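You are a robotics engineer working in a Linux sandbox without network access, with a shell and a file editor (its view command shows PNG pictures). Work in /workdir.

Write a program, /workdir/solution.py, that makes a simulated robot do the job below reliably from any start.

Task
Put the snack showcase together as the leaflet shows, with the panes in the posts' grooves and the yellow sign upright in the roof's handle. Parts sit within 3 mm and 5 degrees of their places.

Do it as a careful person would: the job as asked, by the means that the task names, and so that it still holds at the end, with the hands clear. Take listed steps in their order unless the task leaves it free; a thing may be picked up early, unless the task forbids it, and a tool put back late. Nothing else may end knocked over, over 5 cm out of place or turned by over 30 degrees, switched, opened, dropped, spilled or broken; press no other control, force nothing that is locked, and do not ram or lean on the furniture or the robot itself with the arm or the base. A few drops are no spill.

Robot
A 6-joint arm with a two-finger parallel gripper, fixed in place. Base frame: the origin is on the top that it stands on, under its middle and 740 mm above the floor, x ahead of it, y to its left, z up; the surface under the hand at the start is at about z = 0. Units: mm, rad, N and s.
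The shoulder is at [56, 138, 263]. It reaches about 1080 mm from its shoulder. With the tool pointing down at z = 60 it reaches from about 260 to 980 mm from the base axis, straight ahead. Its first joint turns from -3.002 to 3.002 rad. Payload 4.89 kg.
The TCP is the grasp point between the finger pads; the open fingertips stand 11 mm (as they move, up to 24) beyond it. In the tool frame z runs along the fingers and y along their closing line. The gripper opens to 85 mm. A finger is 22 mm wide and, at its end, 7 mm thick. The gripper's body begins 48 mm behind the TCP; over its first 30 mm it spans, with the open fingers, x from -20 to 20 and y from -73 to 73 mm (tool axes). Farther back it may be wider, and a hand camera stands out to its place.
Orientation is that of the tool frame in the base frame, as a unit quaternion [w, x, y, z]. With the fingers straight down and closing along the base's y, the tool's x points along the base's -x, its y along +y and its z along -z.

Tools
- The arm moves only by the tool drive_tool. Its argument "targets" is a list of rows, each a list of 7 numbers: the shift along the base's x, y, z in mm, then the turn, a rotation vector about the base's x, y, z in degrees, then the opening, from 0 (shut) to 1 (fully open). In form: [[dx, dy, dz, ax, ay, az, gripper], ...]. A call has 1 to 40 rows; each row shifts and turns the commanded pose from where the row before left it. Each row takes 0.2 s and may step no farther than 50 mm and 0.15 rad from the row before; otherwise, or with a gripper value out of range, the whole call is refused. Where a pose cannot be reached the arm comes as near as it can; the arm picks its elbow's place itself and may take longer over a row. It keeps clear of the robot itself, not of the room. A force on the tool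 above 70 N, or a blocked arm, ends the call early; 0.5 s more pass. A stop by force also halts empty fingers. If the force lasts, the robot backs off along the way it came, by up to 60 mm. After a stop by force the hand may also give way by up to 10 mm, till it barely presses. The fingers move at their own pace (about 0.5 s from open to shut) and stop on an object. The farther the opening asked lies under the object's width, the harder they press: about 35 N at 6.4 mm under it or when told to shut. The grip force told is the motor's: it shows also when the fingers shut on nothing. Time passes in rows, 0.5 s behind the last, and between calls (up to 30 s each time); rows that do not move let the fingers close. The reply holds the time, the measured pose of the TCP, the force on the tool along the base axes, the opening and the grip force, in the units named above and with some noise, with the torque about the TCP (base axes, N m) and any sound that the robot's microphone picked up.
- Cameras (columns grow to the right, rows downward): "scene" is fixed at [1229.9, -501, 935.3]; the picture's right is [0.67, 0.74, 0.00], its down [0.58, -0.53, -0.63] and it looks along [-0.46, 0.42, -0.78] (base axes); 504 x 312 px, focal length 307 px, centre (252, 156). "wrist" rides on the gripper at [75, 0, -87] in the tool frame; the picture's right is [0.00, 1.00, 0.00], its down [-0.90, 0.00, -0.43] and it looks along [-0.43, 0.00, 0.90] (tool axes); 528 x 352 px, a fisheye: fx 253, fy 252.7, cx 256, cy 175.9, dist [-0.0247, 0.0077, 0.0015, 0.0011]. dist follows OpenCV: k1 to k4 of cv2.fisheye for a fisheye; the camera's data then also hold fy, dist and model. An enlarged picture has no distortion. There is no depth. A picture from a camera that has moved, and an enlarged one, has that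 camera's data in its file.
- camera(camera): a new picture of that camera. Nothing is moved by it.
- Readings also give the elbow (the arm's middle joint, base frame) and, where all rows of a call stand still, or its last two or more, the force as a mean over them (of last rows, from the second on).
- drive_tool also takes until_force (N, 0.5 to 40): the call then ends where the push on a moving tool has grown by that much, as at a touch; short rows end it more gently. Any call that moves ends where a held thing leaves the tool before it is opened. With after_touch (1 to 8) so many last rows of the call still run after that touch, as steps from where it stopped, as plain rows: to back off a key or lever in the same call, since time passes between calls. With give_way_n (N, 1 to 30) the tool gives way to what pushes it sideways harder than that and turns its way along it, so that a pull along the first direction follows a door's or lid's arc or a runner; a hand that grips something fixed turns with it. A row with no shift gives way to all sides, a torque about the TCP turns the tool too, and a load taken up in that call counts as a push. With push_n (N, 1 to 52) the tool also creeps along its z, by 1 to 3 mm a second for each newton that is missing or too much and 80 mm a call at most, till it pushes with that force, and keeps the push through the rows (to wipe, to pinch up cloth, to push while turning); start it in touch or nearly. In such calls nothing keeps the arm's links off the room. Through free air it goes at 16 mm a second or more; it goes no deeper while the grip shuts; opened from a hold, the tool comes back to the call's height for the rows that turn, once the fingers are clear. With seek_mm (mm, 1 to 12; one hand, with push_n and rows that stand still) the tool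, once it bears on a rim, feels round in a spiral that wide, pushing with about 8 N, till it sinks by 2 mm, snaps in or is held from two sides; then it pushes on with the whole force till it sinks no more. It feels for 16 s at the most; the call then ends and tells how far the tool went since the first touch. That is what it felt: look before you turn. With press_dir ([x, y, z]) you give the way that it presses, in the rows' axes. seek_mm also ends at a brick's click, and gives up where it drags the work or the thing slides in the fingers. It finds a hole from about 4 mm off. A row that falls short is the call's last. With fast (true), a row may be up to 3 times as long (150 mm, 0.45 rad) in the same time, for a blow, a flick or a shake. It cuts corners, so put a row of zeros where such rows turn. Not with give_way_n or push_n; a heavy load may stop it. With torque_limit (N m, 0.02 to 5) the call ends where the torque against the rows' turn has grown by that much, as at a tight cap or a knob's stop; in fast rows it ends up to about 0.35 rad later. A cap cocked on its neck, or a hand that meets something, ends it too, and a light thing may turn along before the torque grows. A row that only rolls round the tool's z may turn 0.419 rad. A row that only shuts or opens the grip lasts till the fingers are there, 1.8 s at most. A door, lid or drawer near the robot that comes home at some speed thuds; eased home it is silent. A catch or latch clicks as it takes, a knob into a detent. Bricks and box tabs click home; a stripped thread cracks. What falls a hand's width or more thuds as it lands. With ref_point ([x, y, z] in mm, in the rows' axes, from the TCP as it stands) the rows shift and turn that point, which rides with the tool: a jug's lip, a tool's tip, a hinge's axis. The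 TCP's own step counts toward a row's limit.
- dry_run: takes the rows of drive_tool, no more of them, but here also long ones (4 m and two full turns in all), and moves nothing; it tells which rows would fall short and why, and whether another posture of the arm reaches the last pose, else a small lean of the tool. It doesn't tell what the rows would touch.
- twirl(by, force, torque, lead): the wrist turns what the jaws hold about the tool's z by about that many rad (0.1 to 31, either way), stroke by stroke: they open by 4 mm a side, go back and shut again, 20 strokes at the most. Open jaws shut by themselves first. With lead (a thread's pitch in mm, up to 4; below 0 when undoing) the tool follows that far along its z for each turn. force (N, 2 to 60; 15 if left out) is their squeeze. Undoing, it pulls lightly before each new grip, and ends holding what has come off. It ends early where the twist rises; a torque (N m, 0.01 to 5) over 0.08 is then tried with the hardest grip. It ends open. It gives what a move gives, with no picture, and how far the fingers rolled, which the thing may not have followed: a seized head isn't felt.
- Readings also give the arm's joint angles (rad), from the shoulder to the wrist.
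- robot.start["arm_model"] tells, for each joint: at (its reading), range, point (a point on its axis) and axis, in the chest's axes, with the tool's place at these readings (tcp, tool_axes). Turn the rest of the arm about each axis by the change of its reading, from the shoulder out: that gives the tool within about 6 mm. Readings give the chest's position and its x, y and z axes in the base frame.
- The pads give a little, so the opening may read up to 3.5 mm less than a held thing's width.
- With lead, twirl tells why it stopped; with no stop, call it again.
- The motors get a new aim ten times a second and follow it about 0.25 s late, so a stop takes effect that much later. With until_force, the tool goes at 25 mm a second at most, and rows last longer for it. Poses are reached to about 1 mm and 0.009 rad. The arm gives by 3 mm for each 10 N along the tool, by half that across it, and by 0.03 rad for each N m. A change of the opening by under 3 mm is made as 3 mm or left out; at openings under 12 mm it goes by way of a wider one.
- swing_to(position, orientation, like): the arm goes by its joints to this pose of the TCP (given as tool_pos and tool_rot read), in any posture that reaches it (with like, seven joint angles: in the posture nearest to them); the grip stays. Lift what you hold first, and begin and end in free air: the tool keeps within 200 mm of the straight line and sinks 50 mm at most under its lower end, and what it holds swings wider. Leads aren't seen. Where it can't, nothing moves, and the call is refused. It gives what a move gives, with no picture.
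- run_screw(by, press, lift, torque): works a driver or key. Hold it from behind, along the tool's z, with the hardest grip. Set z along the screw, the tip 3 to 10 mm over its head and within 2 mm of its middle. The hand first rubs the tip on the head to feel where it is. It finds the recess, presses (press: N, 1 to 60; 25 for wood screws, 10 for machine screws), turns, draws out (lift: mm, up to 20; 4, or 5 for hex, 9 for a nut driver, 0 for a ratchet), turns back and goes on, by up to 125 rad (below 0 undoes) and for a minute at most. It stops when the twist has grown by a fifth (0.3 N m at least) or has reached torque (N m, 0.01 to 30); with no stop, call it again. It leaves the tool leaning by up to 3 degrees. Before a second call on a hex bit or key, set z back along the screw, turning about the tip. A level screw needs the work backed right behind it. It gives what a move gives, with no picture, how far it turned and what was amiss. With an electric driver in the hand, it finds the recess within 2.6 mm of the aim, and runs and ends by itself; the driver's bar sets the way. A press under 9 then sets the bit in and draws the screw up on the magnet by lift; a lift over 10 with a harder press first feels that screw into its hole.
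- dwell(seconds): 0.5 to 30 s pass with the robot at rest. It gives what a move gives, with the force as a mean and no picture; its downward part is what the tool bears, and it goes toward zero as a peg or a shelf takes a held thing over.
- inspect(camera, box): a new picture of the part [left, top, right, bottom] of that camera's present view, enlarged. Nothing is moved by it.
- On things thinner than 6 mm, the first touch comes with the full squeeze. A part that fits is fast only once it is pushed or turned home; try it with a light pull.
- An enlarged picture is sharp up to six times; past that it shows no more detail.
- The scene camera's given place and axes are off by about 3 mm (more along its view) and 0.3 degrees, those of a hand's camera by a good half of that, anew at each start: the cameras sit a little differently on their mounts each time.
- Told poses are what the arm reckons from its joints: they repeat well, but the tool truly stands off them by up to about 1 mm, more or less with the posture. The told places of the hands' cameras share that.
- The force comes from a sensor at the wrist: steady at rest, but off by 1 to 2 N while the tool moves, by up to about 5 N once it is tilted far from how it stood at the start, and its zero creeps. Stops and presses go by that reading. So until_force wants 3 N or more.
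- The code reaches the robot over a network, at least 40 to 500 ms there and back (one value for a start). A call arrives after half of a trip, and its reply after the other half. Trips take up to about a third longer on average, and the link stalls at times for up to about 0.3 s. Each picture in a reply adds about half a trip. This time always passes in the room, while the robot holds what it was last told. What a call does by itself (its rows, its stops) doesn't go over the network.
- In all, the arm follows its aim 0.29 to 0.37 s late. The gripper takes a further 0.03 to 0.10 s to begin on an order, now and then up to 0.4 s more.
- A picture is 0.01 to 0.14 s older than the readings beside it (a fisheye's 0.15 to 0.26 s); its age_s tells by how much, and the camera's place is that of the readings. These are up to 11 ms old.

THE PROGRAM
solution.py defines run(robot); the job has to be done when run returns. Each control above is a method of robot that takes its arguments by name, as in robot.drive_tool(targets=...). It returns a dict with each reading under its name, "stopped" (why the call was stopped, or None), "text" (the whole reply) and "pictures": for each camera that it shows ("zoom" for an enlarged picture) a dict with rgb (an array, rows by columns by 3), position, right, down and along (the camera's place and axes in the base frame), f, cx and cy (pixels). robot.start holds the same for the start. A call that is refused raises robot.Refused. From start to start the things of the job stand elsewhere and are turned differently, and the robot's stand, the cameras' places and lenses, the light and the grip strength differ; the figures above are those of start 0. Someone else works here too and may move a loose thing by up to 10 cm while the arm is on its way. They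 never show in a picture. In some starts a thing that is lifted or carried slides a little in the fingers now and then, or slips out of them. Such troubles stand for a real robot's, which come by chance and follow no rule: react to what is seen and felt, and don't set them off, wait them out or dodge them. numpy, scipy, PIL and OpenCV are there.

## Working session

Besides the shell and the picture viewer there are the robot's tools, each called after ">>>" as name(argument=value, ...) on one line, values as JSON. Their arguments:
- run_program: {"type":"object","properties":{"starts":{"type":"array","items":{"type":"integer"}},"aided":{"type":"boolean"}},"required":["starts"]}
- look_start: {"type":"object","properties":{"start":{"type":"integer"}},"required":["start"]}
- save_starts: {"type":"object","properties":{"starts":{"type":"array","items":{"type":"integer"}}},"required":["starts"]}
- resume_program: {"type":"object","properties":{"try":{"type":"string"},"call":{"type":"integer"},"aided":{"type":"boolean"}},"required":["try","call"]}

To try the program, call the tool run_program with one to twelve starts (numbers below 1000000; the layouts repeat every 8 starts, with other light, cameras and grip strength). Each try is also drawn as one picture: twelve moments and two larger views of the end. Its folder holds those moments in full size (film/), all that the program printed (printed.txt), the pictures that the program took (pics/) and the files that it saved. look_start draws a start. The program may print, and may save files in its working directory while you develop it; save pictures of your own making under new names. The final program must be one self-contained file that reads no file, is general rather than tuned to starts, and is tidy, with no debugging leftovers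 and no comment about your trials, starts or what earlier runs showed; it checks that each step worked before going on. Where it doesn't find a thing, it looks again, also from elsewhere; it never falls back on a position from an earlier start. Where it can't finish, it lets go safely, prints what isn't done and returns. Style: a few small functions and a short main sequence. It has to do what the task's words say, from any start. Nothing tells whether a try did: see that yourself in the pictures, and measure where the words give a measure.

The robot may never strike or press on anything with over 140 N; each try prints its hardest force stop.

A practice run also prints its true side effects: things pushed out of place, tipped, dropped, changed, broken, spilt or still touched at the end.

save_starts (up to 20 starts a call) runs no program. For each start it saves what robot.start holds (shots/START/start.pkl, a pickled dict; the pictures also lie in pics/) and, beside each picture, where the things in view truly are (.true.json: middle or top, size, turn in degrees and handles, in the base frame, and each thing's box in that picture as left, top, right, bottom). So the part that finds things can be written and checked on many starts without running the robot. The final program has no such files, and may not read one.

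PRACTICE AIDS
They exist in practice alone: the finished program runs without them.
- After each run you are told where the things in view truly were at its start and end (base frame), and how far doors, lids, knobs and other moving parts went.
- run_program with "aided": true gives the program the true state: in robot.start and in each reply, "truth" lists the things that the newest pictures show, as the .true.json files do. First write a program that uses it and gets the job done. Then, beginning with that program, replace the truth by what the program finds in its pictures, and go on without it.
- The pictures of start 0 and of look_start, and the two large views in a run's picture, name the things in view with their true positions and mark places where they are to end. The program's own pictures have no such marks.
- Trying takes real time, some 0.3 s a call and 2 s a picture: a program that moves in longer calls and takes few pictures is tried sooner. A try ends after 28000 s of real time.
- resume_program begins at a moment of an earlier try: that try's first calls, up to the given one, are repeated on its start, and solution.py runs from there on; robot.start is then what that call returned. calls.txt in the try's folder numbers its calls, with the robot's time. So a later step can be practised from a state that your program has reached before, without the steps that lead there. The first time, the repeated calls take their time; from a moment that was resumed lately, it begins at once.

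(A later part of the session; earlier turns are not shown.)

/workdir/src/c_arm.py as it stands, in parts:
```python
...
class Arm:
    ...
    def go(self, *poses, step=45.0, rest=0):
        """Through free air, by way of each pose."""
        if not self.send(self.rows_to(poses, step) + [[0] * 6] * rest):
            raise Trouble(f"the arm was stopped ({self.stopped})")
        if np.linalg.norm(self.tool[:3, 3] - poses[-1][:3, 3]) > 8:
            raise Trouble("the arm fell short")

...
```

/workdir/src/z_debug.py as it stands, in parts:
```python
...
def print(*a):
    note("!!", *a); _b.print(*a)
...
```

```bash
cd /workdir
grep -E '!!|   at' runs/016_start19/log.txt | cut -c1-120; grep -E "lower|hold|placed" runs/016_start19/log.txt | cut -c1-80 | tail -22; cd runs/016_start16; python3 - <<'E'
import glob,cv2,sys,numpy as np
Z=sorted(glob.glob('pics/*zoom.png')); S=[i for i,f in enumerate(Z) if cv2.imread(f).shape[0]==312]
fs=['fit007.jpg','fit008.jpg','fit032.jpg','fit042.jpg',Z[S[0]-1],Z[S[1]-1],Z[S[1]],'fit025.jpg']
print(fs)
ims=[cv2.resize(cv2.imread(f),(380,380),interpolation=cv2.INTER_AREA) for f in fs]
cv2.imwrite('../../tmp/m.png',np.vstack([np.hstack(ims[:4]),np.hstack(ims[4:])]))
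E
```

```text
[179:295] !! post: no post is to be seen
[179:295]    at [772.86  96.33 208.36] gap 40.3 F [-0.8 -0.3  0.6] None
[394:625] !! roof: the arm fell short
[394:625]    at [ 273.2 -161.2  120. ] gap 22.1 F [-0.5 -0.2 -4.8] None
[203:324] hold post [-0.28  0.06  1.31  0.03 -0.23  0.1 ] 1.0 [ 0.2  0.4 -1. ] [
[207:332] lower post True [ 0.13  0.29  0.99 -0.26  0.23  0.12] [ 0.  -0.7  0.9]
[211:335] placed post [-0.09 -0.48  0.93  0.   -0.   -0.06] 0.64
[230:360] hold post [-0.19 -0.03 -1.15 -0.26 -0.34  0.16] 0.95 [ 0.  -0.5 -0.9] 
[237:372] lower post True [ 0.21 -0.43  1.35 -0.09 -0.23  0.06] [-1.  -0.5  0.3]
[241:376] placed post [-0.56 -1.07  0.88 -0.    0.    0.  ] 0.63
[255:396] hold post [-0.61 -0.04 -1.11 -0.3  -0.5   0.07] 0.99 [ 0.1 -1.1 -0.9] 
[262:407] lower post True [ 0.03 -0.76  1.01 -0.05  0.07  0.03] [ 0.1 -1.   0.2]
[266:411] placed post [ 0.1  -1.25  0.98  0.   -0.   -0.08] 0.7
[287:449] lower short pane True [-0.91 -0.08  0.4   0.04 -0.18  0.21] [-0.7 -0.7
[292:456] placed short pane [ 4.38  0.88 -0.27  0.02 -0.02  0.07] 0.74
[318:502] lower short pane True [-0.03 -0.89  0.3   0.22 -0.21  0.15] [-0.9  0. 
[323:508] placed short pane [ 0.48  0.27  0.21 -0.02 -0.02 -0.01] 0.69
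[347:550] lower long pane True [ 0.08 -0.41 -0.   -0.01 -0.11 -0.14] [-0.4 -0.7 
[352:557] placed long pane [ 4.85  0.13 -0.79  0.09  0.04 -0.28] 0.74
[378:600] lower long pane True [ 0.4   0.2   0.4  -0.16 -0.13  0.07] [-0.9  0.3 
[383:606] placed long pane [ 2.81  0.05  0.06 -0.05  0.09 -0.15] 0.73
[400:633] hold roof [-0.05  0.12  0.35  0.07 -0.2   0.3 ] 0.94 [-0.3 -0.5 -5.5] 
[403:638] lower roof True [-0.56 -0.16 -0.34 -0.01  0.03 -0.19] [-0.5 -0.4 -4.2]
[408:644] placed roof [-0.84  0.12  0.08 -0.04  0.11 -0.11] 0.98
[428:674] lower sign True [ 0.26 -0.31  0.1   0.06 -0.1   0.11] [-0.2 -0.3  0.7]
[433:680] placed sign [ 0.99  0.32  0.16  0.37  0.03 -0.11] 0.82
['fit007.jpg', 'fit008.jpg', 'fit032.jpg', 'fit042.jpg', 'pics/391_zoom.png', 'pics/419_zoom.png', 'pics/420_zoom.png', 'fit025.jpg']
```

View /workdir/tmp/m.png

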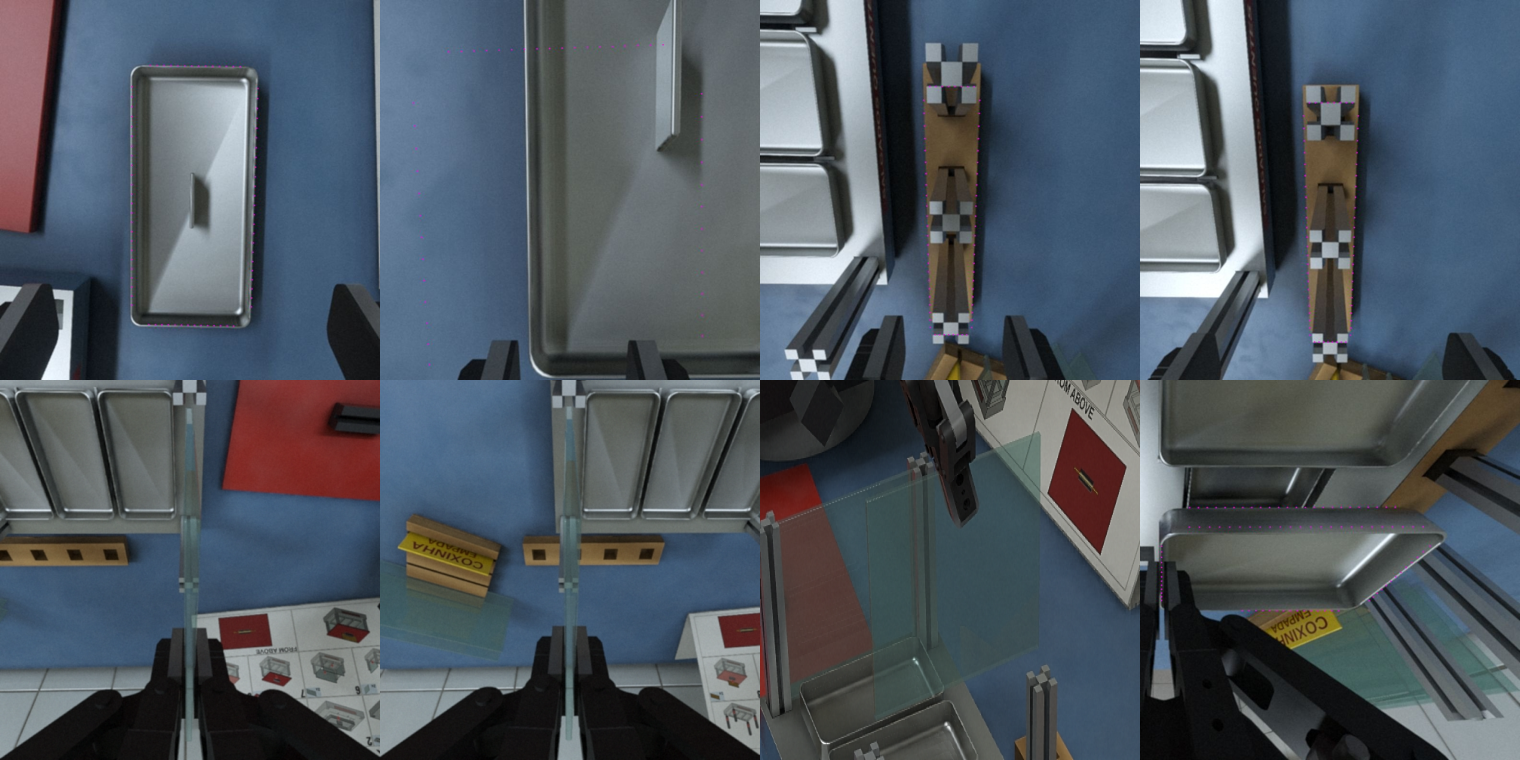

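```bash
cd /workdir && ls && wc -l src/*.py && cat build.sh && cat src/a_geom.py src/a_parts.py
```

```text
__pycache__
build.sh
dev.py
devtools.py
lib_explore.py
mont.py
pics
runs
shots
solution.py
src
start0
tmp
   67 src/a_geom.py
   74 src/a_parts.py
  207 src/b_vision.py
  125 src/c_arm.py
  360 src/d_job.py
   41 src/z_debug.py
  874 total
#!/bin/bash
cd /workdir; cat src/a_geom.py src/a_parts.py src/b_vision.py src/c_arm.py src/d_job.py > solution.py
[ "$1" = final ] || cat src/z_debug.py >> solution.py
[ -n "$2" ] && cat $2 >> solution.py
python3 -m py_compile solution.py
"""Builds the snack showcase in the leaflet's order: pan, trays, posts, panes, roof, sign.

Poses are 4x4 matrices in the robot's base frame (mm, degrees). A part's own frame lies in the
middle of its top, x along its length and z up.
"""
from dataclasses import dataclass, field

import cv2
import numpy as np
from scipy.ndimage import gaussian_filter1d, map_coordinates, maximum_filter1d
from scipy.optimize import least_squares
from scipy.spatial.transform import Rotation


class Trouble(Exception):
    """A step did not work."""


# ---------------------------------------------------------------- poses

def frame(x=0.0, y=0.0, z=0.0, rx=0.0, ry=0.0, rz=0.0):
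    pose = np.eye(4)
    pose[:3, :3] = Rotation.from_rotvec([rx, ry, rz], degrees=True).as_matrix()
    pose[:3, 3] = x, y, z
    return pose


inv = np.linalg.inv


def moved(pose, points):
    return np.asarray(points, float) @ pose[:3, :3].T + pose[:3, 3]


def turn_of(pose):
    return Rotation.from_matrix(pose[:3, :3]).as_rotvec(degrees=True)


def numbers(pose):
    return np.r_[pose[:3, 3], turn_of(pose)]


def yaw_of(pose):
    return np.degrees(np.arctan2(-pose[0, 1], pose[1, 1]))


def level(pose):
    return frame(*pose[:3, 3], rz=yaw_of(pose))


def raised(pose, height):
    return frame(z=height) @ pose


def hand(x=0.0, y=0.0, z=0.0, yaw=0.0, lean=0.0):
    """The tool pointing down, its camera on the -x side; a lean swings the fingers toward +x."""
    return frame(x, y, z, rz=yaw) @ frame(ry=180.0 - lean)


def outline(length, width, x=0.0, y=0.0, z=0.0, corner=0.0):
    """The four sides of a level rectangle, short of its rounded corners."""
    a, b = length / 2, width / 2
    sides = [[(-a + corner, s * b, 0), (a - corner, s * b, 0)] for s in (-1, 1)]
    sides += [[(s * a, -b + corner, 0), (s * a, b - corner, 0)] for s in (-1, 1)]
    return np.array(sides) + (x, y, z)


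# ---------------------------------------------------------------- the robot and the parts

CAMERA = frame(75, 0, -86.7, ry=-25.47) @ frame(rz=90)
FULL_GAP = 85.3
LONGEST_STRETCH = 806.0                  # from shoulder to wrist, with the elbow still a little bent
PLATE_FRONT, PLATE_SIDE = 150.0, -215.0  # the robot's own foot plate overhangs the table up to here
NO_EDGES = np.zeros((0, 2, 3))


@dataclass(eq=False)
class Part:
    name: str
    size: tuple
    rests: float                # the height of its own frame where it waits
    edges: np.ndarray           # seen from above
    front: np.ndarray = None    # further edges that show once the hand is at it
    colour: str = ""
    lookout: int = 0            # where the search for it begins
    grasp: np.ndarray = None    # the tool's pose in the part's frame
    gap: float = FULL_GAP       # the opening with which the fingers come and go
    sinks: float = 0.0          # how far it goes down past the first edge that it can meet

    def __post_init__(self):
        self.close_edges = self.edges if self.front is None else np.vstack([self.edges, self.front])
        self.corners = np.vstack([outline(*self.size[:2], z=z)[:2] for z in (0, -self.size[2])]).reshape(-1, 3)


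def upright(xs, ys, top, bottom):
    return np.array([[(x, y, top), (x, y, bottom)] for x in xs for y in ys], float)


def sheet(name, length, thickness, height, depth, sinks):
    """A pane or the sign, standing in the rack."""
    ends, faces = (-length / 2, length / 2), (-thickness / 2, thickness / 2)
    return Part(name, (length, thickness, height), height + 6,
                np.vstack([outline(length, thickness), upright(ends, faces, 0, 20 - height)]),
                outline(length, thickness, z=-height)[:2], grasp=hand(z=-depth, lean=20), gap=16, sinks=sinks)


SOCKETS = [(x, y) for x in (130, -130) for y in (80, -80)]
HOLES = (90, 30, -30, -90)
FINGERS = np.array([edge for y in (-42.6, 42.6) for edge in (
    [(-11, y, -24), (-11, y, 6)], [(-8, y, 10.4), (8, y, 10.4)], [(11, y * 1.02, 10.4), (11, y * 1.16, 10.4)])])

BASE = Part("base", (293.7, 193.7, 52), 52,
            np.vstack([outline(293.7, 193.7), outline(196.4, 96.8)] + [outline(20.9, 20.9, *at) for at in SOCKETS]),
            colour="steel", lookout=1)
BLOCK = Part("post block", (230, 44, 24), 24, outline(230, 44), colour="wood", lookout=1)
RACK = Part("pane rack", (140, 170, 26), 26, outline(140, 170), colour="wood", lookout=2)
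PAN = Part("water pan", (190, 90, 28), 28, outline(190, 90, z=-6, corner=8),
           colour="steel", grasp=hand(5, 0, 4, lean=-20), gap=30, sinks=30)
TRAY = Part("tray", (72, 130, 20), 20, outline(71, 129, z=-0.8, corner=8), outline(72, 110, z=-15.5)[2:3],
            colour="steel", lookout=2, gap=20, sinks=20)
POST = Part("post", (20, 20, 160), 164,
            np.vstack([outline(8, 8)] + [outline(6, 6, x, y) for x in (-7, 7) for y in (-7, 7)]),
            np.vstack([upright([-10], (-10, 10), -40, -160), outline(20, 20, z=-160)[2:3]]),
            grasp=hand(z=-11), gap=40, sinks=30)
SHORT_PANE = sheet("short pane", 150, 4, 127, 5, 130)
LONG_PANE = sheet("long pane", 250, 4, 127, 5, 130)
SIGN = sheet("sign", 130, 3, 60, 0, 14)
ROOF = Part("roof", (292, 192, 13), 13, np.vstack([outline(292, 192), outline(70, 22, z=24)]),
            colour="red", grasp=hand(4, 0, 32, lean=-20), gap=46, sinks=10)
SLOTS = {SIGN: (-66,), SHORT_PANE: (-33, 0), LONG_PANE: (33, 66)}

# Each part with its place in the base's frame.
PLAN = [(PAN, frame(z=-2)),
        *[(TRAY, frame(x, 0, 20)) for x in (0, -78.3, 78.3)],
        *[(POST, frame(x, y, 130)) for x, y in SOCKETS],
        *[(SHORT_PANE, frame(x, 0, 127, rz=90)) for x in (-130, 130)],
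        *[(LONG_PANE, frame(0, y, 127)) for y in (80, -80)],
        (ROOF, frame(z=133)),
        (SIGN, frame(z=206))]
```

```bash
cd /workdir && cat src/b_vision.py src/c_arm.py
```

```text
# ---------------------------------------------------------------- fitting edge models to pictures

class View:
    """A picture with its camera's pose, corrected by the calibrated mount."""

    def __init__(self, picture, mount):
        self.lens = picture
        self.told = np.eye(4)
        self.told[:3] = np.column_stack([picture[k] for k in ("right", "down", "along", "position")])
        self.camera = self.told @ mount
        self.tool = self.told @ inv(CAMERA)
        self.image = cv2.GaussianBlur(np.sqrt(picture["rgb"].astype(np.float32) + 8) * 16, (0, 0), 0.6)
        self.hidden = []

    def project(self, points):
        return project(self.lens, self.camera, points)

    def sample(self, pixels):
        flat = pixels.reshape(len(pixels), -1, 2).astype(np.float32)
        colours = cv2.remap(self.image, flat, None, cv2.INTER_LINEAR, borderMode=cv2.BORDER_REPLICATE)
        return colours.reshape(*pixels.shape[:-1], 3)

    def shows(self, points, boxes=()):
        """Which points lie inside the picture and behind none of the boxes (pose, low, high)."""
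        pixels = self.project(points)
        seen = np.all((pixels > 3) & (pixels < np.array(self.image.shape[1::-1]) - 4), -1)
        for pose, low, high in [*self.hidden, *boxes]:
            eye, ends = moved(inv(pose), self.camera[:3, 3]), moved(inv(pose), points.reshape(-1, 3))
            cuts = (np.array([low, high]) - eye)[:, None] / (ends - eye + 1e-9)
            seen &= (cuts.min(0).max(-1).clip(0) > cuts.max(0).min(-1).clip(None, 1)).reshape(seen.shape)
        return seen


def project(lens, camera, points):
    x, y, z = np.moveaxis(moved(inv(camera), points), -1, 0)
    if "dist" in lens:
        off_axis = np.maximum(np.hypot(x, y), 1e-9)
        angle = np.arctan2(off_axis, z)
        scale = angle * np.polyval([*lens["dist"][::-1], 1.0], angle ** 2) / off_axis
    else:
        scale = 1 / np.maximum(z, 1e-3)
    return np.stack([lens["f"] * x * scale + lens["cx"], lens.get("fy", lens["f"]) * y * scale + lens["cy"]], -1) - 0.5


def gripper_boxes(tool, gap):
    """What of the hand itself can stand in the camera's way."""
    tip, inner = fingertip(gap) + 1, gap / 2 - 1
    boxes = [(tool, (-40, -75, -120), (21, 75, -46))]
    knuckle = np.linspace((inner + 28, tip - 43), (68, -54), 4)
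    for side in (tool, tool @ frame(rz=180)):
        boxes += [(side, (-12, inner, -60), (12, inner + 10, tip)),
                  (side, (-12, inner, -60), (12, inner + 19, tip - 12)),
                  (side, (-20, max(inner - 22, min(inner, 10)), -60), (20, inner + 20, tip - 42))]
        boxes += [(side, (-14, inner, -60), (14, y, z)) for y, z in knuckle]
    return boxes


def fingertip(gap):
    """How far the fingertips stand beyond the TCP."""
    return np.sqrt(57.15 ** 2 - (gap / 2 - 5.4) ** 2) - 33.0


def dots(edges, spacing):
    """Points along the edges, the stretch of edge that each stands for, and that edge's index."""
    points, stretches, owners = [], [], []
    for index, (a, b) in enumerate(edges):
        count = int(np.clip(np.linalg.norm(b - a) / spacing, 2, 24))
        points.append(a + np.outer((np.arange(count) + 1) / (count + 1), b - a))
        stretches.append(np.tile((b - a) / (count + 1), (count, 1)))
        owners += [index] * count
    return np.vstack(points), np.vstack(stretches), np.array(owners)


class Probe:
    """The contrast across a model's edges in one view, as far to each side as `spans` can move them."""
    STEP = 0.5

    def __init__(self, view, edges, pose, spans, boxes=(), spacing=5.0):
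        points, stretches, owners = dots(edges, spacing)
        seen = view.shows(moved(pose, points), boxes)
        if seen.sum() < 4:
            raise Trouble("too little of it is in view")
        self.view, self.points, self.owners = view, points[seen], owners[seen]
        self.pixels = view.project(moved(pose, self.points))
        along = (view.project(moved(pose, self.points + stretches[seen] / 100)) - self.pixels) * 100
        length = np.linalg.norm(along, axis=1, keepdims=True) + 1e-9
        self.normals = along[:, ::-1] * (1, -1) / length
        self.slopes = np.stack([self.offsets(pose @ frame(*step)) * 100 for step in np.eye(6) / 100], -1)
        self.reach = int(min((np.abs(self.slopes) @ spans).max(), 120)) + 8
        across = np.arange(-self.reach, self.reach + 0.1, self.STEP)
        strip = (self.pixels[:, None, None] + across[:, None, None] * self.normals[:, None, None]
                 + np.linspace(-0.5, 0.5, 15)[:, None] * (along / length * length.clip(4, 24))[:, None, None])
        change = gaussian_filter1d(view.sample(strip).mean(2), 1.2, axis=1, order=1) / self.STEP
        self.contrast = np.linalg.norm(change, axis=-1)
        self.grain = np.clip(np.percentile(self.contrast, 30), 0.3, 1.2)

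    def offsets(self, pose):
        return np.sum((self.view.project(moved(pose, self.points)) - self.pixels) * self.normals, -1)

    def votes(self, steps, blur):
        """How well the edges are backed after each of these small steps of the pose."""
        strength = self.contrast / (self.contrast + 8 * self.grain)
        strength = maximum_filter1d(strength, 2 * int(blur / self.STEP) + 1, axis=1)
        total = np.zeros(len(steps))
        for row, slope in zip(strength, self.slopes):
            total += row.take(((steps @ slope + self.reach) / self.STEP + 0.5).astype(int), mode="clip")
        return total

    def peaks(self, width):
        """The offset of the best edge near each point, and whether there is one."""
        c = self.contrast
        across = np.arange(1, c.shape[1] - 1) * self.STEP - self.reach
        tops = (c[:, 1:-1] >= c[:, :-2]) & (c[:, 1:-1] > c[:, 2:]) & (c[:, 1:-1] > 3 * self.grain)
        worth = tops * c[:, 1:-1] * np.exp(-0.5 * (across / width) ** 2)
        best, rows = worth.argmax(1), np.arange(len(c))
        left, middle, right = (c[rows, best + k] for k in range(3))
        fine = 0.5 * (left - right) / np.minimum(left - 2 * middle + right, -1e-6)
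        return across[best] + fine.clip(-1, 1) * self.STEP, tops[rows, best] & (np.abs(across[best]) < 2.5 * width)


def search(views, edges, pose, spans, **options):
    """The best pose on a grid of steps within `spans`, and that grid's pitch."""
    probes = [Probe(view, edges, pose, spans, **options) for view in views]
    gains = np.sqrt(np.mean(np.vstack([p.slopes for p in probes]) ** 2, 0))
    pitch = 0.8
    while np.prod(2 * np.ceil(spans * gains / pitch) + 1) > 60000:
        pitch *= 1.15
    counts = np.ceil(spans * gains / pitch).astype(int)
    axes = [np.linspace(-span, span, 2 * count + 1) for span, count in zip(spans, counts)]
    steps = np.stack(np.meshgrid(*axes), -1).reshape(-1, 6)
    best = steps[sum(p.votes(steps, 0.6 * pitch) for p in probes).argmax()]
    return pose @ frame(*best), spans / np.maximum(counts, 1)


def fit(views, edges, pose, spans, slack=0.0, **options):
    """The pose near `pose` at which the edges match the views, and the share of them that do.

    `spans` (x, y, z, rx, ry, rz) are searched; `slack` is given only to the final adjustment.
    """
    spans = np.array(spans, float)
    pose, pitch = search(views, edges, pose, spans, **options)
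    pose, _ = search(views, edges, pose, np.minimum(spans, 2.5 * pitch), **options)
    prior, total = 1 / np.maximum(spans + slack, 1e-4) ** 2, np.zeros(6)
    for width in (2.0, 1.5, 1.2, 1.0):
        probes = [Probe(view, edges, pose, np.zeros(6), **options) for view in views]
        offsets, found = np.hstack([p.peaks(width) for p in probes])
        slopes, step = np.vstack([p.slopes for p in probes]), np.zeros(6)
        for _ in range(4):
            weights = found / (1 + ((offsets - slopes @ step) / (0.5 * width)) ** 2)
            step = np.linalg.solve((slopes.T * weights) @ slopes + np.diag(prior),
                                   (slopes.T * weights) @ offsets - prior * total)
        pose, total = pose @ frame(*step), total + step
    return pose, np.mean(found * (np.abs(offsets - slopes @ step) < 1.2))


# ---------------------------------------------------------------- spotting things by colour

CELL = 3.0
MAP_X, MAP_Y = np.meshgrid(np.arange(60, 1300, CELL), np.arange(-520, 400, CELL))


def colour_maps(view, height):
    """The view laid flat on a level plane, as maps of how well each cell fits each material."""
    points = np.stack([MAP_X, MAP_Y, np.full_like(MAP_X, height)], -1)
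    seen = view.shows(points)
    r, g, b = np.moveaxis(2 * np.log(cv2.GaussianBlur(view.sample(view.project(points)), (0, 0), 0.7)), -1, 0)
    warm, green = r - b, g - (r + b) / 2
    table = seen & (warm <= np.percentile(warm[seen], 30)) if seen.any() else ~seen
    warm, green = warm - np.median(warm[table]), green - np.median(green[table])

    def over(value, low, high):
        return np.clip((value - low) / (high - low), 0, 1).astype(np.float32) * seen

    thing = over(warm, 0.2, 0.33)
    return {"thing": thing + np.float32(0.5) * ~seen,
            "steel": thing * over(warm, 0.85, 0.7) * over(abs(green), 0.11, 0.07),
            "wood": thing * over(green, 0.0, 0.04) * np.maximum(over(warm, 0.65, 0.8), over(green, 0.04, 0.08)),
            "red": thing * over(green, -0.05, -0.1)}


def spot(view, part):
    """Level poses at which a patch of the part's colour and size lies in the view, the best first."""
    maps, (length, width) = colour_maps(view, part.rests), part.size[:2]
    rows, columns = MAP_X.shape
    side = int(np.hypot(rows, columns))

    def box(image, margin):
        size = [2 * int(round((extent / 2 + margin) / CELL - 0.5)) + 1 for extent in (length, width)]
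        return cv2.boxFilter(image, -1, size, normalize=False), size[0] * size[1]

    yaws, scores = np.arange(-90, 90, 4.0), []
    for yaw in yaws:
        turn = cv2.getRotationMatrix2D((columns / 2, rows / 2), yaw, 1)
        turn[:, 2] += (side - columns) / 2, (side - rows) / 2
        own, thing = (cv2.warpAffine(maps[key], turn, (side, side), borderValue=0.5 * (key == "thing"))
                      for key in (part.colour, "wood" if part.colour == "wood" else "thing"))
        (inside, cells), (near, few), (far, many) = box(own, -2), box(thing, 5), box(thing, 14)
        score = inside / cells - (far - near) / (many - few)
        scores.append(cv2.warpAffine(score, turn, (columns, rows), flags=cv2.WARP_INVERSE_MAP))
    best, turns, found = np.max(scores, 0), np.argmax(scores, 0), []
    while best.max() > 0.45 and len(found) < 6:
        cell = np.unravel_index(best.argmax(), best.shape)
        found.append((best[cell], frame(MAP_X[cell], MAP_Y[cell], part.rests, rz=yaws[turns[cell]])))
        best[np.hypot(MAP_X - MAP_X[cell], MAP_Y - MAP_Y[cell]) < 0.9 * min(length, width) + 10] = 0
    return found


# ---------------------------------------------------------------- the arm

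class Arm:
    """Moves the tool to absolute poses and takes calibrated pictures."""

    def __init__(self, robot):
        self.robot, self.opening = robot, 1.0
        self.held, self.hold = None, None    # the part in the fingers and its pose in the tool's frame
        self.skyline = 182.0                 # the top of the tallest thing that the hand passes over
        self.lenses = robot.start["pictures"]
        self.mounts = {"wrist": np.eye(4), "scene": np.eye(4)}
        self.read(robot.start)

    def read(self, reply):
        w, x, y, z = reply["tool_rot"]
        self.tool = frame(*reply["tool_pos"], *Rotation.from_quat([x, y, z, w]).as_rotvec(degrees=True))
        self.force, self.moment = np.array(reply["ft_force"]), np.array(reply["moment"])
        self.gap, self.stopped = reply["finger_gap"], reply["stopped"]

    def send(self, rows, **options):
        """Runs the rows; tells whether all of them ran."""
        for first in range(0, len(rows), 40):
            targets = [[*map(float, row), self.opening] for row in rows[first:first + 40]]
            self.read(self.robot.drive_tool(targets=targets, **options))
            if self.held and self.gap < 1:
                self.held = None
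                raise Trouble("it slipped out of the fingers")
            if self.stopped:
                return False
        return True

    def rows_to(self, poses, step):
        rows, start = [], self.tool
        for end in poses:
            yaws = yaw_of(start), yaw_of(end)
            tilts = [turn_of(frame(rz=-yaw) @ pose @ inv(hand())) for yaw, pose in zip(yaws, (start, end))]
            angle = np.hypot(yaws[1] - yaws[0], np.linalg.norm(tilts[1] - tilts[0]))
            count = max(np.linalg.norm(end[:3, 3] - start[:3, 3]) / step, angle / min(7.5, step / 4), 1e-3)
            count, last = int(np.ceil(count * 1.15)), start
            for k in np.arange(1, count + 1) / count:
                share = 0.7 * k + 0.3 * k * k * (3 - 2 * k)
                place, yaw, tilt = (a + (b - a) * share for a, b in ((start[:3, 3], end[:3, 3]), yaws, tilts))
                pose = in_reach(frame(*place, rz=yaw) @ frame(0, 0, 0, *tilt) @ hand())
                rows.append([*(pose[:3, 3] - last[:3, 3]), *turn_of(pose @ inv(last))])
                last = pose
            start = end
        return rows

    def go(self, *poses, step=45.0, rest=0):
        """Through free air, by way of each pose."""
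        if not self.send(self.rows_to(poses, step) + [[0] * 6] * rest):
            raise Trouble(f"the arm was stopped ({self.stopped})")
        if np.linalg.norm(self.tool[:3, 3] - poses[-1][:3, 3]) > 8:
            raise Trouble("the arm fell short")

    def feel(self, *poses, force=5.0, step=4.0):
        """Slowly by way of each pose; tells whether the tool touched something first."""
        return not self.send(self.rows_to(poses, step), until_force=force)

    def settle(self, pose, point=(0, 0, 0), within=0.3):
        """Brings this point of the tool exactly to its place; a short run-up frees sticking joints."""
        for _ in range(6):
            if np.linalg.norm((moved(pose, point) - moved(self.tool, point))[:2]) < within \
                    and abs(pose[2, 3] - self.tool[2, 3]) < 1.5:
                return
            self.go(frame(z=6, rz=0.2) @ pose, pose, step=16, rest=1)

    def grip(self, gap):
        self.opening = float(gap / FULL_GAP)
        self.send([[0] * 6] * 2)

    def seek(self):
        """Feels round for the opening that the held part has missed."""
        self.send([[0] * 6] * 2, push_n=9, seek_mm=4, press_dir=[0, 0, -1])

    def look(self, edges=None, margin=20, camera="wrist"):
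        """A picture, enlarged round these edges if any are given."""
        if edges is None:
            picture = self.robot.camera(camera=camera)["pictures"][camera]
        else:
            whole = View(self.lenses[camera], self.mounts[camera])
            if camera == "wrist":
                whole.camera, whole.hidden = self.tool @ CAMERA @ self.mounts[camera], gripper_boxes(self.tool, self.gap)
            points = dots(edges, 5)[0]
            seen = whole.shows(points)
            if not seen.any():
                raise Trouble("it is out of view")
            pixels, limit = whole.project(points[seen]), np.array(whole.image.shape[1::-1]) - 1
            low = np.clip(pixels.min(0) - margin, 0, limit - 60)
            high = np.clip(pixels.max(0) + margin, low + 40, limit)
            picture = self.robot.inspect(camera=camera, box=[int(value) for value in (*low, *high)])["pictures"]["zoom"]
        view = View(picture, self.mounts[camera])
        if camera == "wrist":
            self.tool, view.hidden = view.tool, gripper_boxes(view.tool, self.gap)
        return view


def stretch(tool):
    """The distance from shoulder to wrist that this pose of the tool takes."""
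    x, y, z = moved(tool, (0, 0, -242)) - (60, 0, 263)
    heading = np.arctan2(y, x) - np.arcsin(min(127 / np.hypot(x, y), 1))
    ahead = np.array([np.cos(heading), np.sin(heading), 0])
    link = np.cross(tool[:3, 2], (-ahead[1], ahead[0], 0))
    return np.linalg.norm(ahead * (ahead @ (x, y, z)) + (0, 0, z) - 100 * link / np.linalg.norm(link))


def in_reach(tool):
    """The pose itself, or the nearest one toward the robot that it can take."""
    while stretch(tool) > LONGEST_STRETCH:
        tool = frame(*(-tool[:2, 3] / np.linalg.norm(tool[:2, 3]))) @ tool
    return tool


def travel(arm, tool):
    """Up, across with the hand and its load above the skyline, and down to the pose."""
    lowest = np.array([(0, 0, 24), (95, 0, -65)])
    if arm.held:
        lowest = np.vstack([lowest, moved(arm.hold, arm.held.corners)])
    way = [tool]
    if np.linalg.norm(tool[:2, 3] - arm.tool[:2, 3]) > 25 or abs(yaw_of(tool) - yaw_of(arm.tool)) > 15:
        shortfalls = [(pose, arm.skyline + 15 - moved(pose, lowest)[:, 2].min()) for pose in (arm.tool, tool)]
        way = [raised(pose, shortfall) for pose, shortfall in shortfalls if shortfall > 0] + way
    arm.go(*way, step=35 if arm.held else 45, rest=2)
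```

```bash
cd /workdir && cat src/d_job.py src/z_debug.py
```

```text
# ---------------------------------------------------------------- finding things

LOOKOUTS = [in_reach(hand(x, y, z, lean=lean)) for y in (-100, -260, 40)
            for x, z, lean in ((400, 430, -15), (640, 430, 0), (860, 400, 10))]


def viewpoint(pose, distance, yaw, lean=0.0, slant=14.0):
    """The tool's pose from which the camera sees the pose's origin clear of the fingers."""
    tool = hand(yaw=yaw, lean=lean)
    ray = (tool @ frame(ry=-slant))[:3, 2]
    return in_reach(frame(*(pose[:3, 3] - distance * ray - moved(tool, CAMERA[:3, 3]))) @ tool)


def resting(part, pose):
    return frame(*pose[:2, 3], part.rests, rz=yaw_of(pose))


def measure(arm, edges, pose, spans, slack=(0, 0, 1.5, 0.3, 0.3, 0), **options):
    view = arm.look(moved(pose, edges), margin=12 + spans[0])
    return fit([view], edges, pose, spans, np.array(slack), **options)


def look_over(arm, part, pose, spans, **options):
    """Measures a part from above, leaning out from the robot's foot where it lies close to that."""
    lean, slant = (-20, 22) if pose[0, 3] < 430 else (0, 14)
    distance = max(150 + 0.65 * max(part.size[:2]), arm.skyline + 125 - pose[2, 3])
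    travel(arm, viewpoint(pose, distance, yaw_of(pose), lean, slant))
    return measure(arm, part.edges, pose, spans, **options)


def candidates(view, part):
    """Rough poses of the part in a view: the clear ones from near to far, then the doubtful ones."""
    found = []
    for score, pose in spot(view, part):
        if part is RACK:
            pose = max((pose @ frame(rz=turn) for turn in (0, 90, -90, 180)), key=lambda p: sign_colour(view, p))
        try:
            score += fit([view], part.edges, pose, (16, 16, 0, 0, 0, 6))[1]
        except Trouble:
            continue
        if score > 1.2:
            found.append((np.hypot(*pose[:2, 3]) if score > 1.45 else 1e4 / score, pose))
    return [pose for _, pose in sorted(found, key=lambda pair: pair[0])]


def sign_colour(view, rack):
    """How yellow it is where the sign would stand in this rack."""
    points = moved(rack, [(x, y, 30) for x in range(-50, 51, 10) for y in range(-90, -40, 2)])
    red, green, blue = np.log(view.sample(view.project(points))).T
    return np.percentile(green - blue, 90)


def sightings(site, part):
    """Rough poses of a part: where it was last seen, then from one lookout after another."""
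    if part in site.seen:
        yield site.seen[part]
    for tool in [LOOKOUTS[part.lookout]] + LOOKOUTS:
        travel(site.arm, tool)
        yield from candidates(site.arm.look(), part)[:3]


def find(site, part):
    """The measured pose of a part that stands on the table."""
    for rough in sightings(site, part):
        try:
            pose, support = look_over(site.arm, part, rough, (30 if part is BLOCK else 18, 18, 0, 0, 0, 7))
        except Trouble:
            continue
        if support > 0.6:
            site.seen[part] = resting(part, pose)
            return site.seen[part]
    raise Trouble(f"no {part.name} is to be seen")


def find_post(site):
    block = find(site, BLOCK)
    for x in site.holes:
        post = block @ frame(x, 0, POST.rests - BLOCK.rests)
        travel(site.arm, raised(post @ POST.grasp, 55))
        post, support = measure(site.arm, POST.close_edges, post, (10, 10, 0, 0, 0, 3), (0, 0, 1, 1, 1, 0), spacing=1.5)
        if support > 0.55:
            site.holes = [hole for hole in site.holes if hole != x] + [x]
            return resting(POST, post)
    raise Trouble("no post is to be seen")


def find_sheet(site, part):
    rack = find(site, RACK)
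    for y in site.slots[part]:
        pose = rack @ frame(0, y, part.rests - RACK.rests)
        travel(site.arm, viewpoint(pose @ frame(y=-70), 310 - part.rests, yaw_of(rack), 10))
        seen, support = measure(site.arm, part.edges, pose, (12, 6, 0, 0, 0, 0), (0, 0, 1, 2, 0.3, 0.3))
        if support > 0.5:
            site.slots[part] = [slot for slot in site.slots[part] if slot != y] + [y]
            along = (inv(pose) @ seen)[0, 3]
            return pose @ frame(along if abs(along) > 2.5 else 0)
    raise Trouble(f"no {part.name} is to be seen")


def calibrate_wrist(arm, base):
    """Finds how the camera sits on its mount, from the fingers and from the base seen from three sides."""
    sights = []
    for yaw in (90, 0, -90):
        travel(arm, viewpoint(base, 360 if yaw == 0 else 300, yaw_of(base) + yaw))
        view = arm.look(moved(base, BASE.edges))
        pose, support = fit([view], BASE.edges, base, (9, 9, 7, 0, 0, 2))
        if support < 0.7:
            raise Trouble("the base is no longer where it was")
        sights.append((view, BASE.edges, pose))
    travel(arm, viewpoint(base, 290, yaw_of(base) - 90, slant=30))
    view = arm.look(moved(arm.tool, FINGERS * (1, 0.95, 1) + (12, 0, 0)))
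    view.hidden = []
    sights.append((view, FINGERS, fit([view], FINGERS, view.tool, (4, 4, 7, 0, 0, 0), 0.5, spacing=1.5)[0]))
    probes = [Probe(view, edges, pose, np.zeros(6), spacing=5 if edges is BASE.edges else 0.8)
              for view, edges, pose in sights]
    peaks = [probe.peaks(1.5) for probe in probes]

    def misfit(x):
        parts = [x[:3] / 4, x[3:6] / 0.4, x[9:11] / 0.1, [x[8] / 0.2]]
        for probe, (offsets, found) in zip(probes, peaks):
            probe.view.camera = probe.view.told @ frame(*x[:6])
            pose = probe.view.tool if probe is probes[-1] else base @ frame(*x[6:])
            parts.append((probe.offsets(pose) - offsets)[found] * (0.5 if probe is probes[-1] else 1))
        return np.concatenate(parts)

    best = least_squares(misfit, np.zeros(12), loss="soft_l1", f_scale=0.3).x
    arm.mounts["wrist"] = frame(*best[:6])
    return resting(BASE, base @ frame(*best[6:]))


def box_of(part, pose):
    return pose, part.corners.min(0) - 1, part.corners.max(0) + 1


def covers(site):
    """The parts that can hide the base."""
    arm = site.arm
    boxes = [box_of(part, site.base @ place) for part, place in site.built if part in (TRAY, POST, ROOF)]
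    return boxes + ([box_of(arm.held, arm.tool @ arm.hold)] if arm.held else [])


def base_stayed(site):
    try:
        view = site.arm.look()
        pose, support = fit([view], BASE.edges, site.base, (3, 3, 0, 0, 0, 1), np.array((0, 0, 1, 0, 0, 0)),
                            boxes=covers(site))
    except Trouble:
        return True
    note("base", numbers(inv(site.base) @ pose), support)
    return True


# ---------------------------------------------------------------- picking up

def tray_grasp(site, tray):
    """The grasp on the end wall that faces away from the rack, or None if that is out of reach."""
    side = -np.sign(moved(inv(tray), site.seen[RACK][:3, 3])[1])
    for lean, height in ((0, 11.5), (20, 14)):
        grasp = hand(0, side * 64.3, height, lean=lean)
        if stretch(raised(tray @ grasp, 32)) < LONGEST_STRETCH:
            return grasp
    return None


def clear_way(site, tray):
    """The shift over bare table that brings a tray within reach."""
    travel(site.arm, LOOKOUTS[2])
    clutter = colour_maps(site.arm.look(), 10)["thing"]
    cells = moved(inv(tray), np.stack([MAP_X, MAP_Y, 0 * MAP_X], -1))
    clutter[np.all(np.abs(cells[..., :2]) < (50, 80), -1)] = 0
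    rim = moved(tray, dots(outline(90, 160), 10)[0]) - (MAP_X[0, 0], MAP_Y[0, 0], 0)

    def cost(shift):
        columns, rows, _ = ((rim + np.linspace(0, 1, 8)[:, None, None] * shift) / CELL).T
        return map_coordinates(clutter, [rows, columns], order=0, cval=1).sum() + 0.05 * np.linalg.norm(shift)

    shifts = [np.array((x, y, 0)) for x in range(-240, -30, 15) for y in range(-90, 91, 15)
              if tray_grasp(site, frame(x + 40, y) @ tray) is not None]
    if not shifts:
        raise Trouble("a tray is out of reach")
    return min(shifts, key=cost)


def pull_nearer(site, tray):
    """Hooks the shut fingers into a far tray and slides it over the table."""
    arm, shift = site.arm, clear_way(site, tray)
    outward = np.degrees(np.arctan2(tray[1, 3], tray[0, 3]))
    heading = np.clip(np.degrees(np.arctan2(-shift[1], -shift[0])), outward + 12, outward + 40)
    pull = shift / np.linalg.norm(shift)
    hooks = [(inset, frame(*(tray[:3, 3] + inset * pull - (0, 0, 13))) @ hand(yaw=heading - 180, lean=lean)
              @ frame(11, 0, -24)) for lean, inset in ((-40, 10), (-40, 18), (-50, 18))]
    inset, hook = min(hooks, key=lambda pair: max(stretch(raised(pair[1], 25)), LONGEST_STRETCH))
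    arm.grip(0)
    travel(arm, in_reach(raised(hook, 30)))
    if not arm.feel(hook):
        arm.feel(frame(*(shift + (24 - inset) * pull)) @ hook, force=8, step=5)
    arm.go(frame(*(-8 * pull)) @ arm.tool, frame(*(-8 * pull + (0, 0, 50))) @ arm.tool, step=15)
    arm.grip(FULL_GAP)
    del site.seen[TRAY]


def locate(site, part):
    """The pose of the next part of this kind, and the grasp to take it with."""
    if part is POST:
        return find_post(site), part.grasp
    if part in SLOTS:
        return find_sheet(site, part), part.grasp
    if part is not TRAY:
        return find(site, part), part.grasp
    for _ in range(4):
        tray = find(site, TRAY)
        grasp = tray_grasp(site, tray)
        if grasp is not None:
            return tray, grasp
        pull_nearer(site, tray)
    raise Trouble("a tray stays out of reach")


def take(arm, part, pose, grasp):
    tool = pose @ grasp
    arm.grip(part.gap)
    travel(arm, raised(tool, 32))
    _, support = measure(arm, part.close_edges, pose, (2, 2, 0, 0, 0, 1), spacing=1.5 if part is POST else 4)
    if support < 0.5 and part not in SLOTS:
        raise Trouble("it is no longer where it was")
    arm.settle(raised(tool, 28))
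    if arm.feel(tool, force=8, step=5):
        raise Trouble("the fingers met something")
    arm.grip(0)
    note("grab", part.name, arm.gap, arm.force)
    if arm.gap < 1:
        raise Trouble("the fingers shut on nothing")
    miss = inv(arm.tool) @ tool
    arm.held, arm.hold = part, frame(miss[0, 3], 0, miss[2, 3], ry=turn_of(miss)[1]) @ inv(grasp)


def lift(arm):
    """Lifts the held part, first drawing it out from under the robot's foot plate if it lies there."""
    part, pose = arm.held, arm.tool @ arm.hold
    way = [raised(pose, 30)]
    x, y, _ = moved(pose, part.corners).T
    if x.min() < PLATE_FRONT + 12 and y.max() > PLATE_SIDE - 12:
        # The roof is too long to rise level between the plate and the posts.
        free = frame(PLATE_FRONT + 15, pose[1, 3], 20) @ frame(ry=-28 if part is ROOF else 0)
        free = free @ frame(part.size[0] / 2, 0, part.size[2])
        way = [raised(pose, 20), free, raised(free, 100)]
    arm.go(*(step @ inv(arm.hold) for step in way), step=14)


# ---------------------------------------------------------------- putting in

def check_hold(arm):
    """Measures anew how the part sits in the fingers."""
    part = arm.held
    edges = moved(arm.hold, part.close_edges)
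    if part in SLOTS:
        arm.look(moved(arm.tool, edges))
        view = arm.look(moved(arm.tool, edges), 8, "scene")
        note("sheet", part.name, numbers(arm.tool), numbers(arm.hold))
        return
    pose, support = measure(arm, edges, arm.tool, (10, 0, 10, 0, 10, 0), (0, 0.3, 0, 0.7, 0, 0.5),
                            spacing=1.5 if part is POST else 4)
    note("hold", part.name, numbers(inv(arm.tool) @ pose), support, arm.force, arm.moment)
    if support > 0.7:
        arm.hold = inv(arm.tool) @ pose @ arm.hold


def height_over(arm, target):
    return (arm.tool @ arm.hold)[2, 3] - target[2, 3]


def lower(site, place, seek):
    """Brings the held part down into its place, and makes sure that it stands on the seat."""
    arm, part = site.arm, site.arm.held
    target = site.base @ place
    travel(arm, raised(target @ inv(arm.hold), part.sinks + 22))
    base_stayed(site)
    check_hold(arm)
    tool = target @ inv(arm.hold)
    arm.settle(raised(tool, part.sinks + 6), moved(arm.hold, (0, 0, -part.size[2])))
    touched = arm.feel(raised(tool, -7))
    note("lower", part.name, touched, numbers(inv(target) @ arm.tool @ arm.hold), arm.force, arm.moment)
    if seek and height_over(arm, target) > 3.5:
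        arm.seek()
        touched = arm.feel(raised(arm.tool, -7 - height_over(arm, target)))
        note("seek", part.name, touched, numbers(inv(target) @ arm.tool @ arm.hold), arm.force, arm.moment)
    if not touched or height_over(arm, target) > 3.5:
        raise Trouble("it does not go home")


def let_go(arm):
    part, arm.held = arm.held, None
    arm.grip(part.gap)
    arm.go(raised(arm.tool, 40), step=15)
    arm.grip(FULL_GAP if part is not POST else part.gap)


def check_place(site, part, place):
    arm, target = site.arm, site.base @ place
    if part is POST:
        pose, support = measure(arm, part.edges, target, (5, 5, 0, 0, 0, 2), (0, 0, 2, 0, 0, 0), spacing=1.5)
    elif part in SLOTS:
        travel(arm, viewpoint(target @ frame(y=-70), 200, yaw_of(target)))
        pose, support = measure(arm, part.edges, target, (5, 5, 0, 0, 0, 0), (0, 0, 1, 2, 0.3, 0.3))
    else:
        pose, support = look_over(arm, part, target, (6, 6, 0, 0, 0, 3), slack=(0, 0, 3, 2, 2, 0))
    note("placed", part.name, numbers(inv(target) @ pose), support)


@dataclass
class Site:
    """What is known of the work place."""
    arm: Arm
    base: np.ndarray = None
    seen: dict = field(default_factory=dict)
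    built: list = field(default_factory=list)
    holes: tuple = HOLES
    slots: dict = field(default_factory=SLOTS.copy)


def install(site, part, place):
    arm = site.arm
    for attempt in range(5):
        try:
            if not arm.held:
                take(arm, part, *locate(site, part))
                site.seen.pop(part, None)
                lift(arm)
            lower(site, place, seek=attempt > 0 and part not in (SHORT_PANE, LONG_PANE))
            let_go(arm)
            if part is ROOF:
                arm.skyline = 212
            if part is SIGN:
                arm.skyline = 258
            check_place(site, part, place)
            site.built.append((part, place))
            return True
        except Trouble as trouble:
            print(f"{part.name}: {trouble}")
            debug_trouble(site, part, trouble)
            if arm.held:
                arm.go(raised(arm.tool, max(part.sinks + 22 - height_over(arm, site.base @ place), 0)), step=12)
            else:
                arm.grip(part.gap)
                arm.go(in_reach(raised(arm.tool, 50)), step=15)
                arm.grip(FULL_GAP)
    return False


def run(robot):
    site = Site(Arm(robot))
    site.arm.go(raised(site.arm.tool, 60))
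    site.base = calibrate_wrist(site.arm, find(site, BASE))
    note("mount", numbers(site.arm.mounts["wrist"]))
    note("base", numbers(site.base))
    find(site, RACK)
    for part, place in PLAN:
        if not install(site, part, place):
            return
    travel(site.arm, LOOKOUTS[1])


# ---- development only
import builtins as _b, pickle as _pickle
np.set_printoptions(precision=2, suppress=True, linewidth=200)
_n = [0]; _t = [0, 0]
def note(*a):
    with open("log.txt", "a") as f: _b.print(f"[{_t[1]}:{_t[0]:.0f}]", *[round(float(x), 2) if isinstance(x, (float, np.floating)) else x for x in a], file=f)
def print(*a):
    note("!!", *a); _b.print(*a)
def debug_trouble(site, part, trouble):
    arm = site.arm
    note("   at", numbers(arm.tool)[:3], "gap", arm.gap, "F", arm.force, arm.stopped)
    arm.look(); arm.look(camera="scene")
_read = Arm.read
def _logged(self, reply):
    _read(self, reply); _t[0] = reply["t"]
    if self.stopped and "changed by as much" not in self.stopped or "thud" in reply.get("text", ""): note("   reply:", reply["text"][:600].replace("\n", " | "))
Arm.read = _logged
_Arm_init = Arm.__init__
class _Count:
    def __init__(self, robot): self._r = robot; self.start = robot.start; self.Refused = robot.Refused
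    def __getattr__(self, name):
        def call(**k):
            _t[1] += 1
            return getattr(self._r, name)(**k)
        return call
Arm.__init__ = lambda self, robot: _Arm_init(self, _Count(robot))
_fit = fit
def fit(views, edges, pose, spans, *a, **k):
    out = _fit(views, edges, pose, spans, *a, **k)
    if "dist" not in views[0].lens:
        _n[0] += 1
        note(f"  fit{_n[0]} n={len(edges)}", out[0][:3, 3], round(yaw_of(out[0]), 2), "d", numbers(inv(pose) @ out[0]), f"sup {out[1]:.2f}")
        v = views[0]
        im = cv2.resize(np.ascontiguousarray(v.lens["rgb"][:, :, ::-1]), None, fx=1.5, fy=1.5, interpolation=cv2.INTER_CUBIC)
        P = moved(out[0], dots(edges, k.get("spacing", 5.0))[0]); P = P[v.shows(P, k.get("boxes", ()))]
        for u in v.project(P):
            cv2.circle(im, tuple(int(round(c * 16)) for c in ((u + .5) * 1.5 - .5)), 16, (255, 0, 255), -1, cv2.LINE_AA, 4)
        cv2.imwrite(f"fit{_n[0]:03d}.jpg", im, [cv2.IMWRITE_JPEG_QUALITY, 80])
    return out
```

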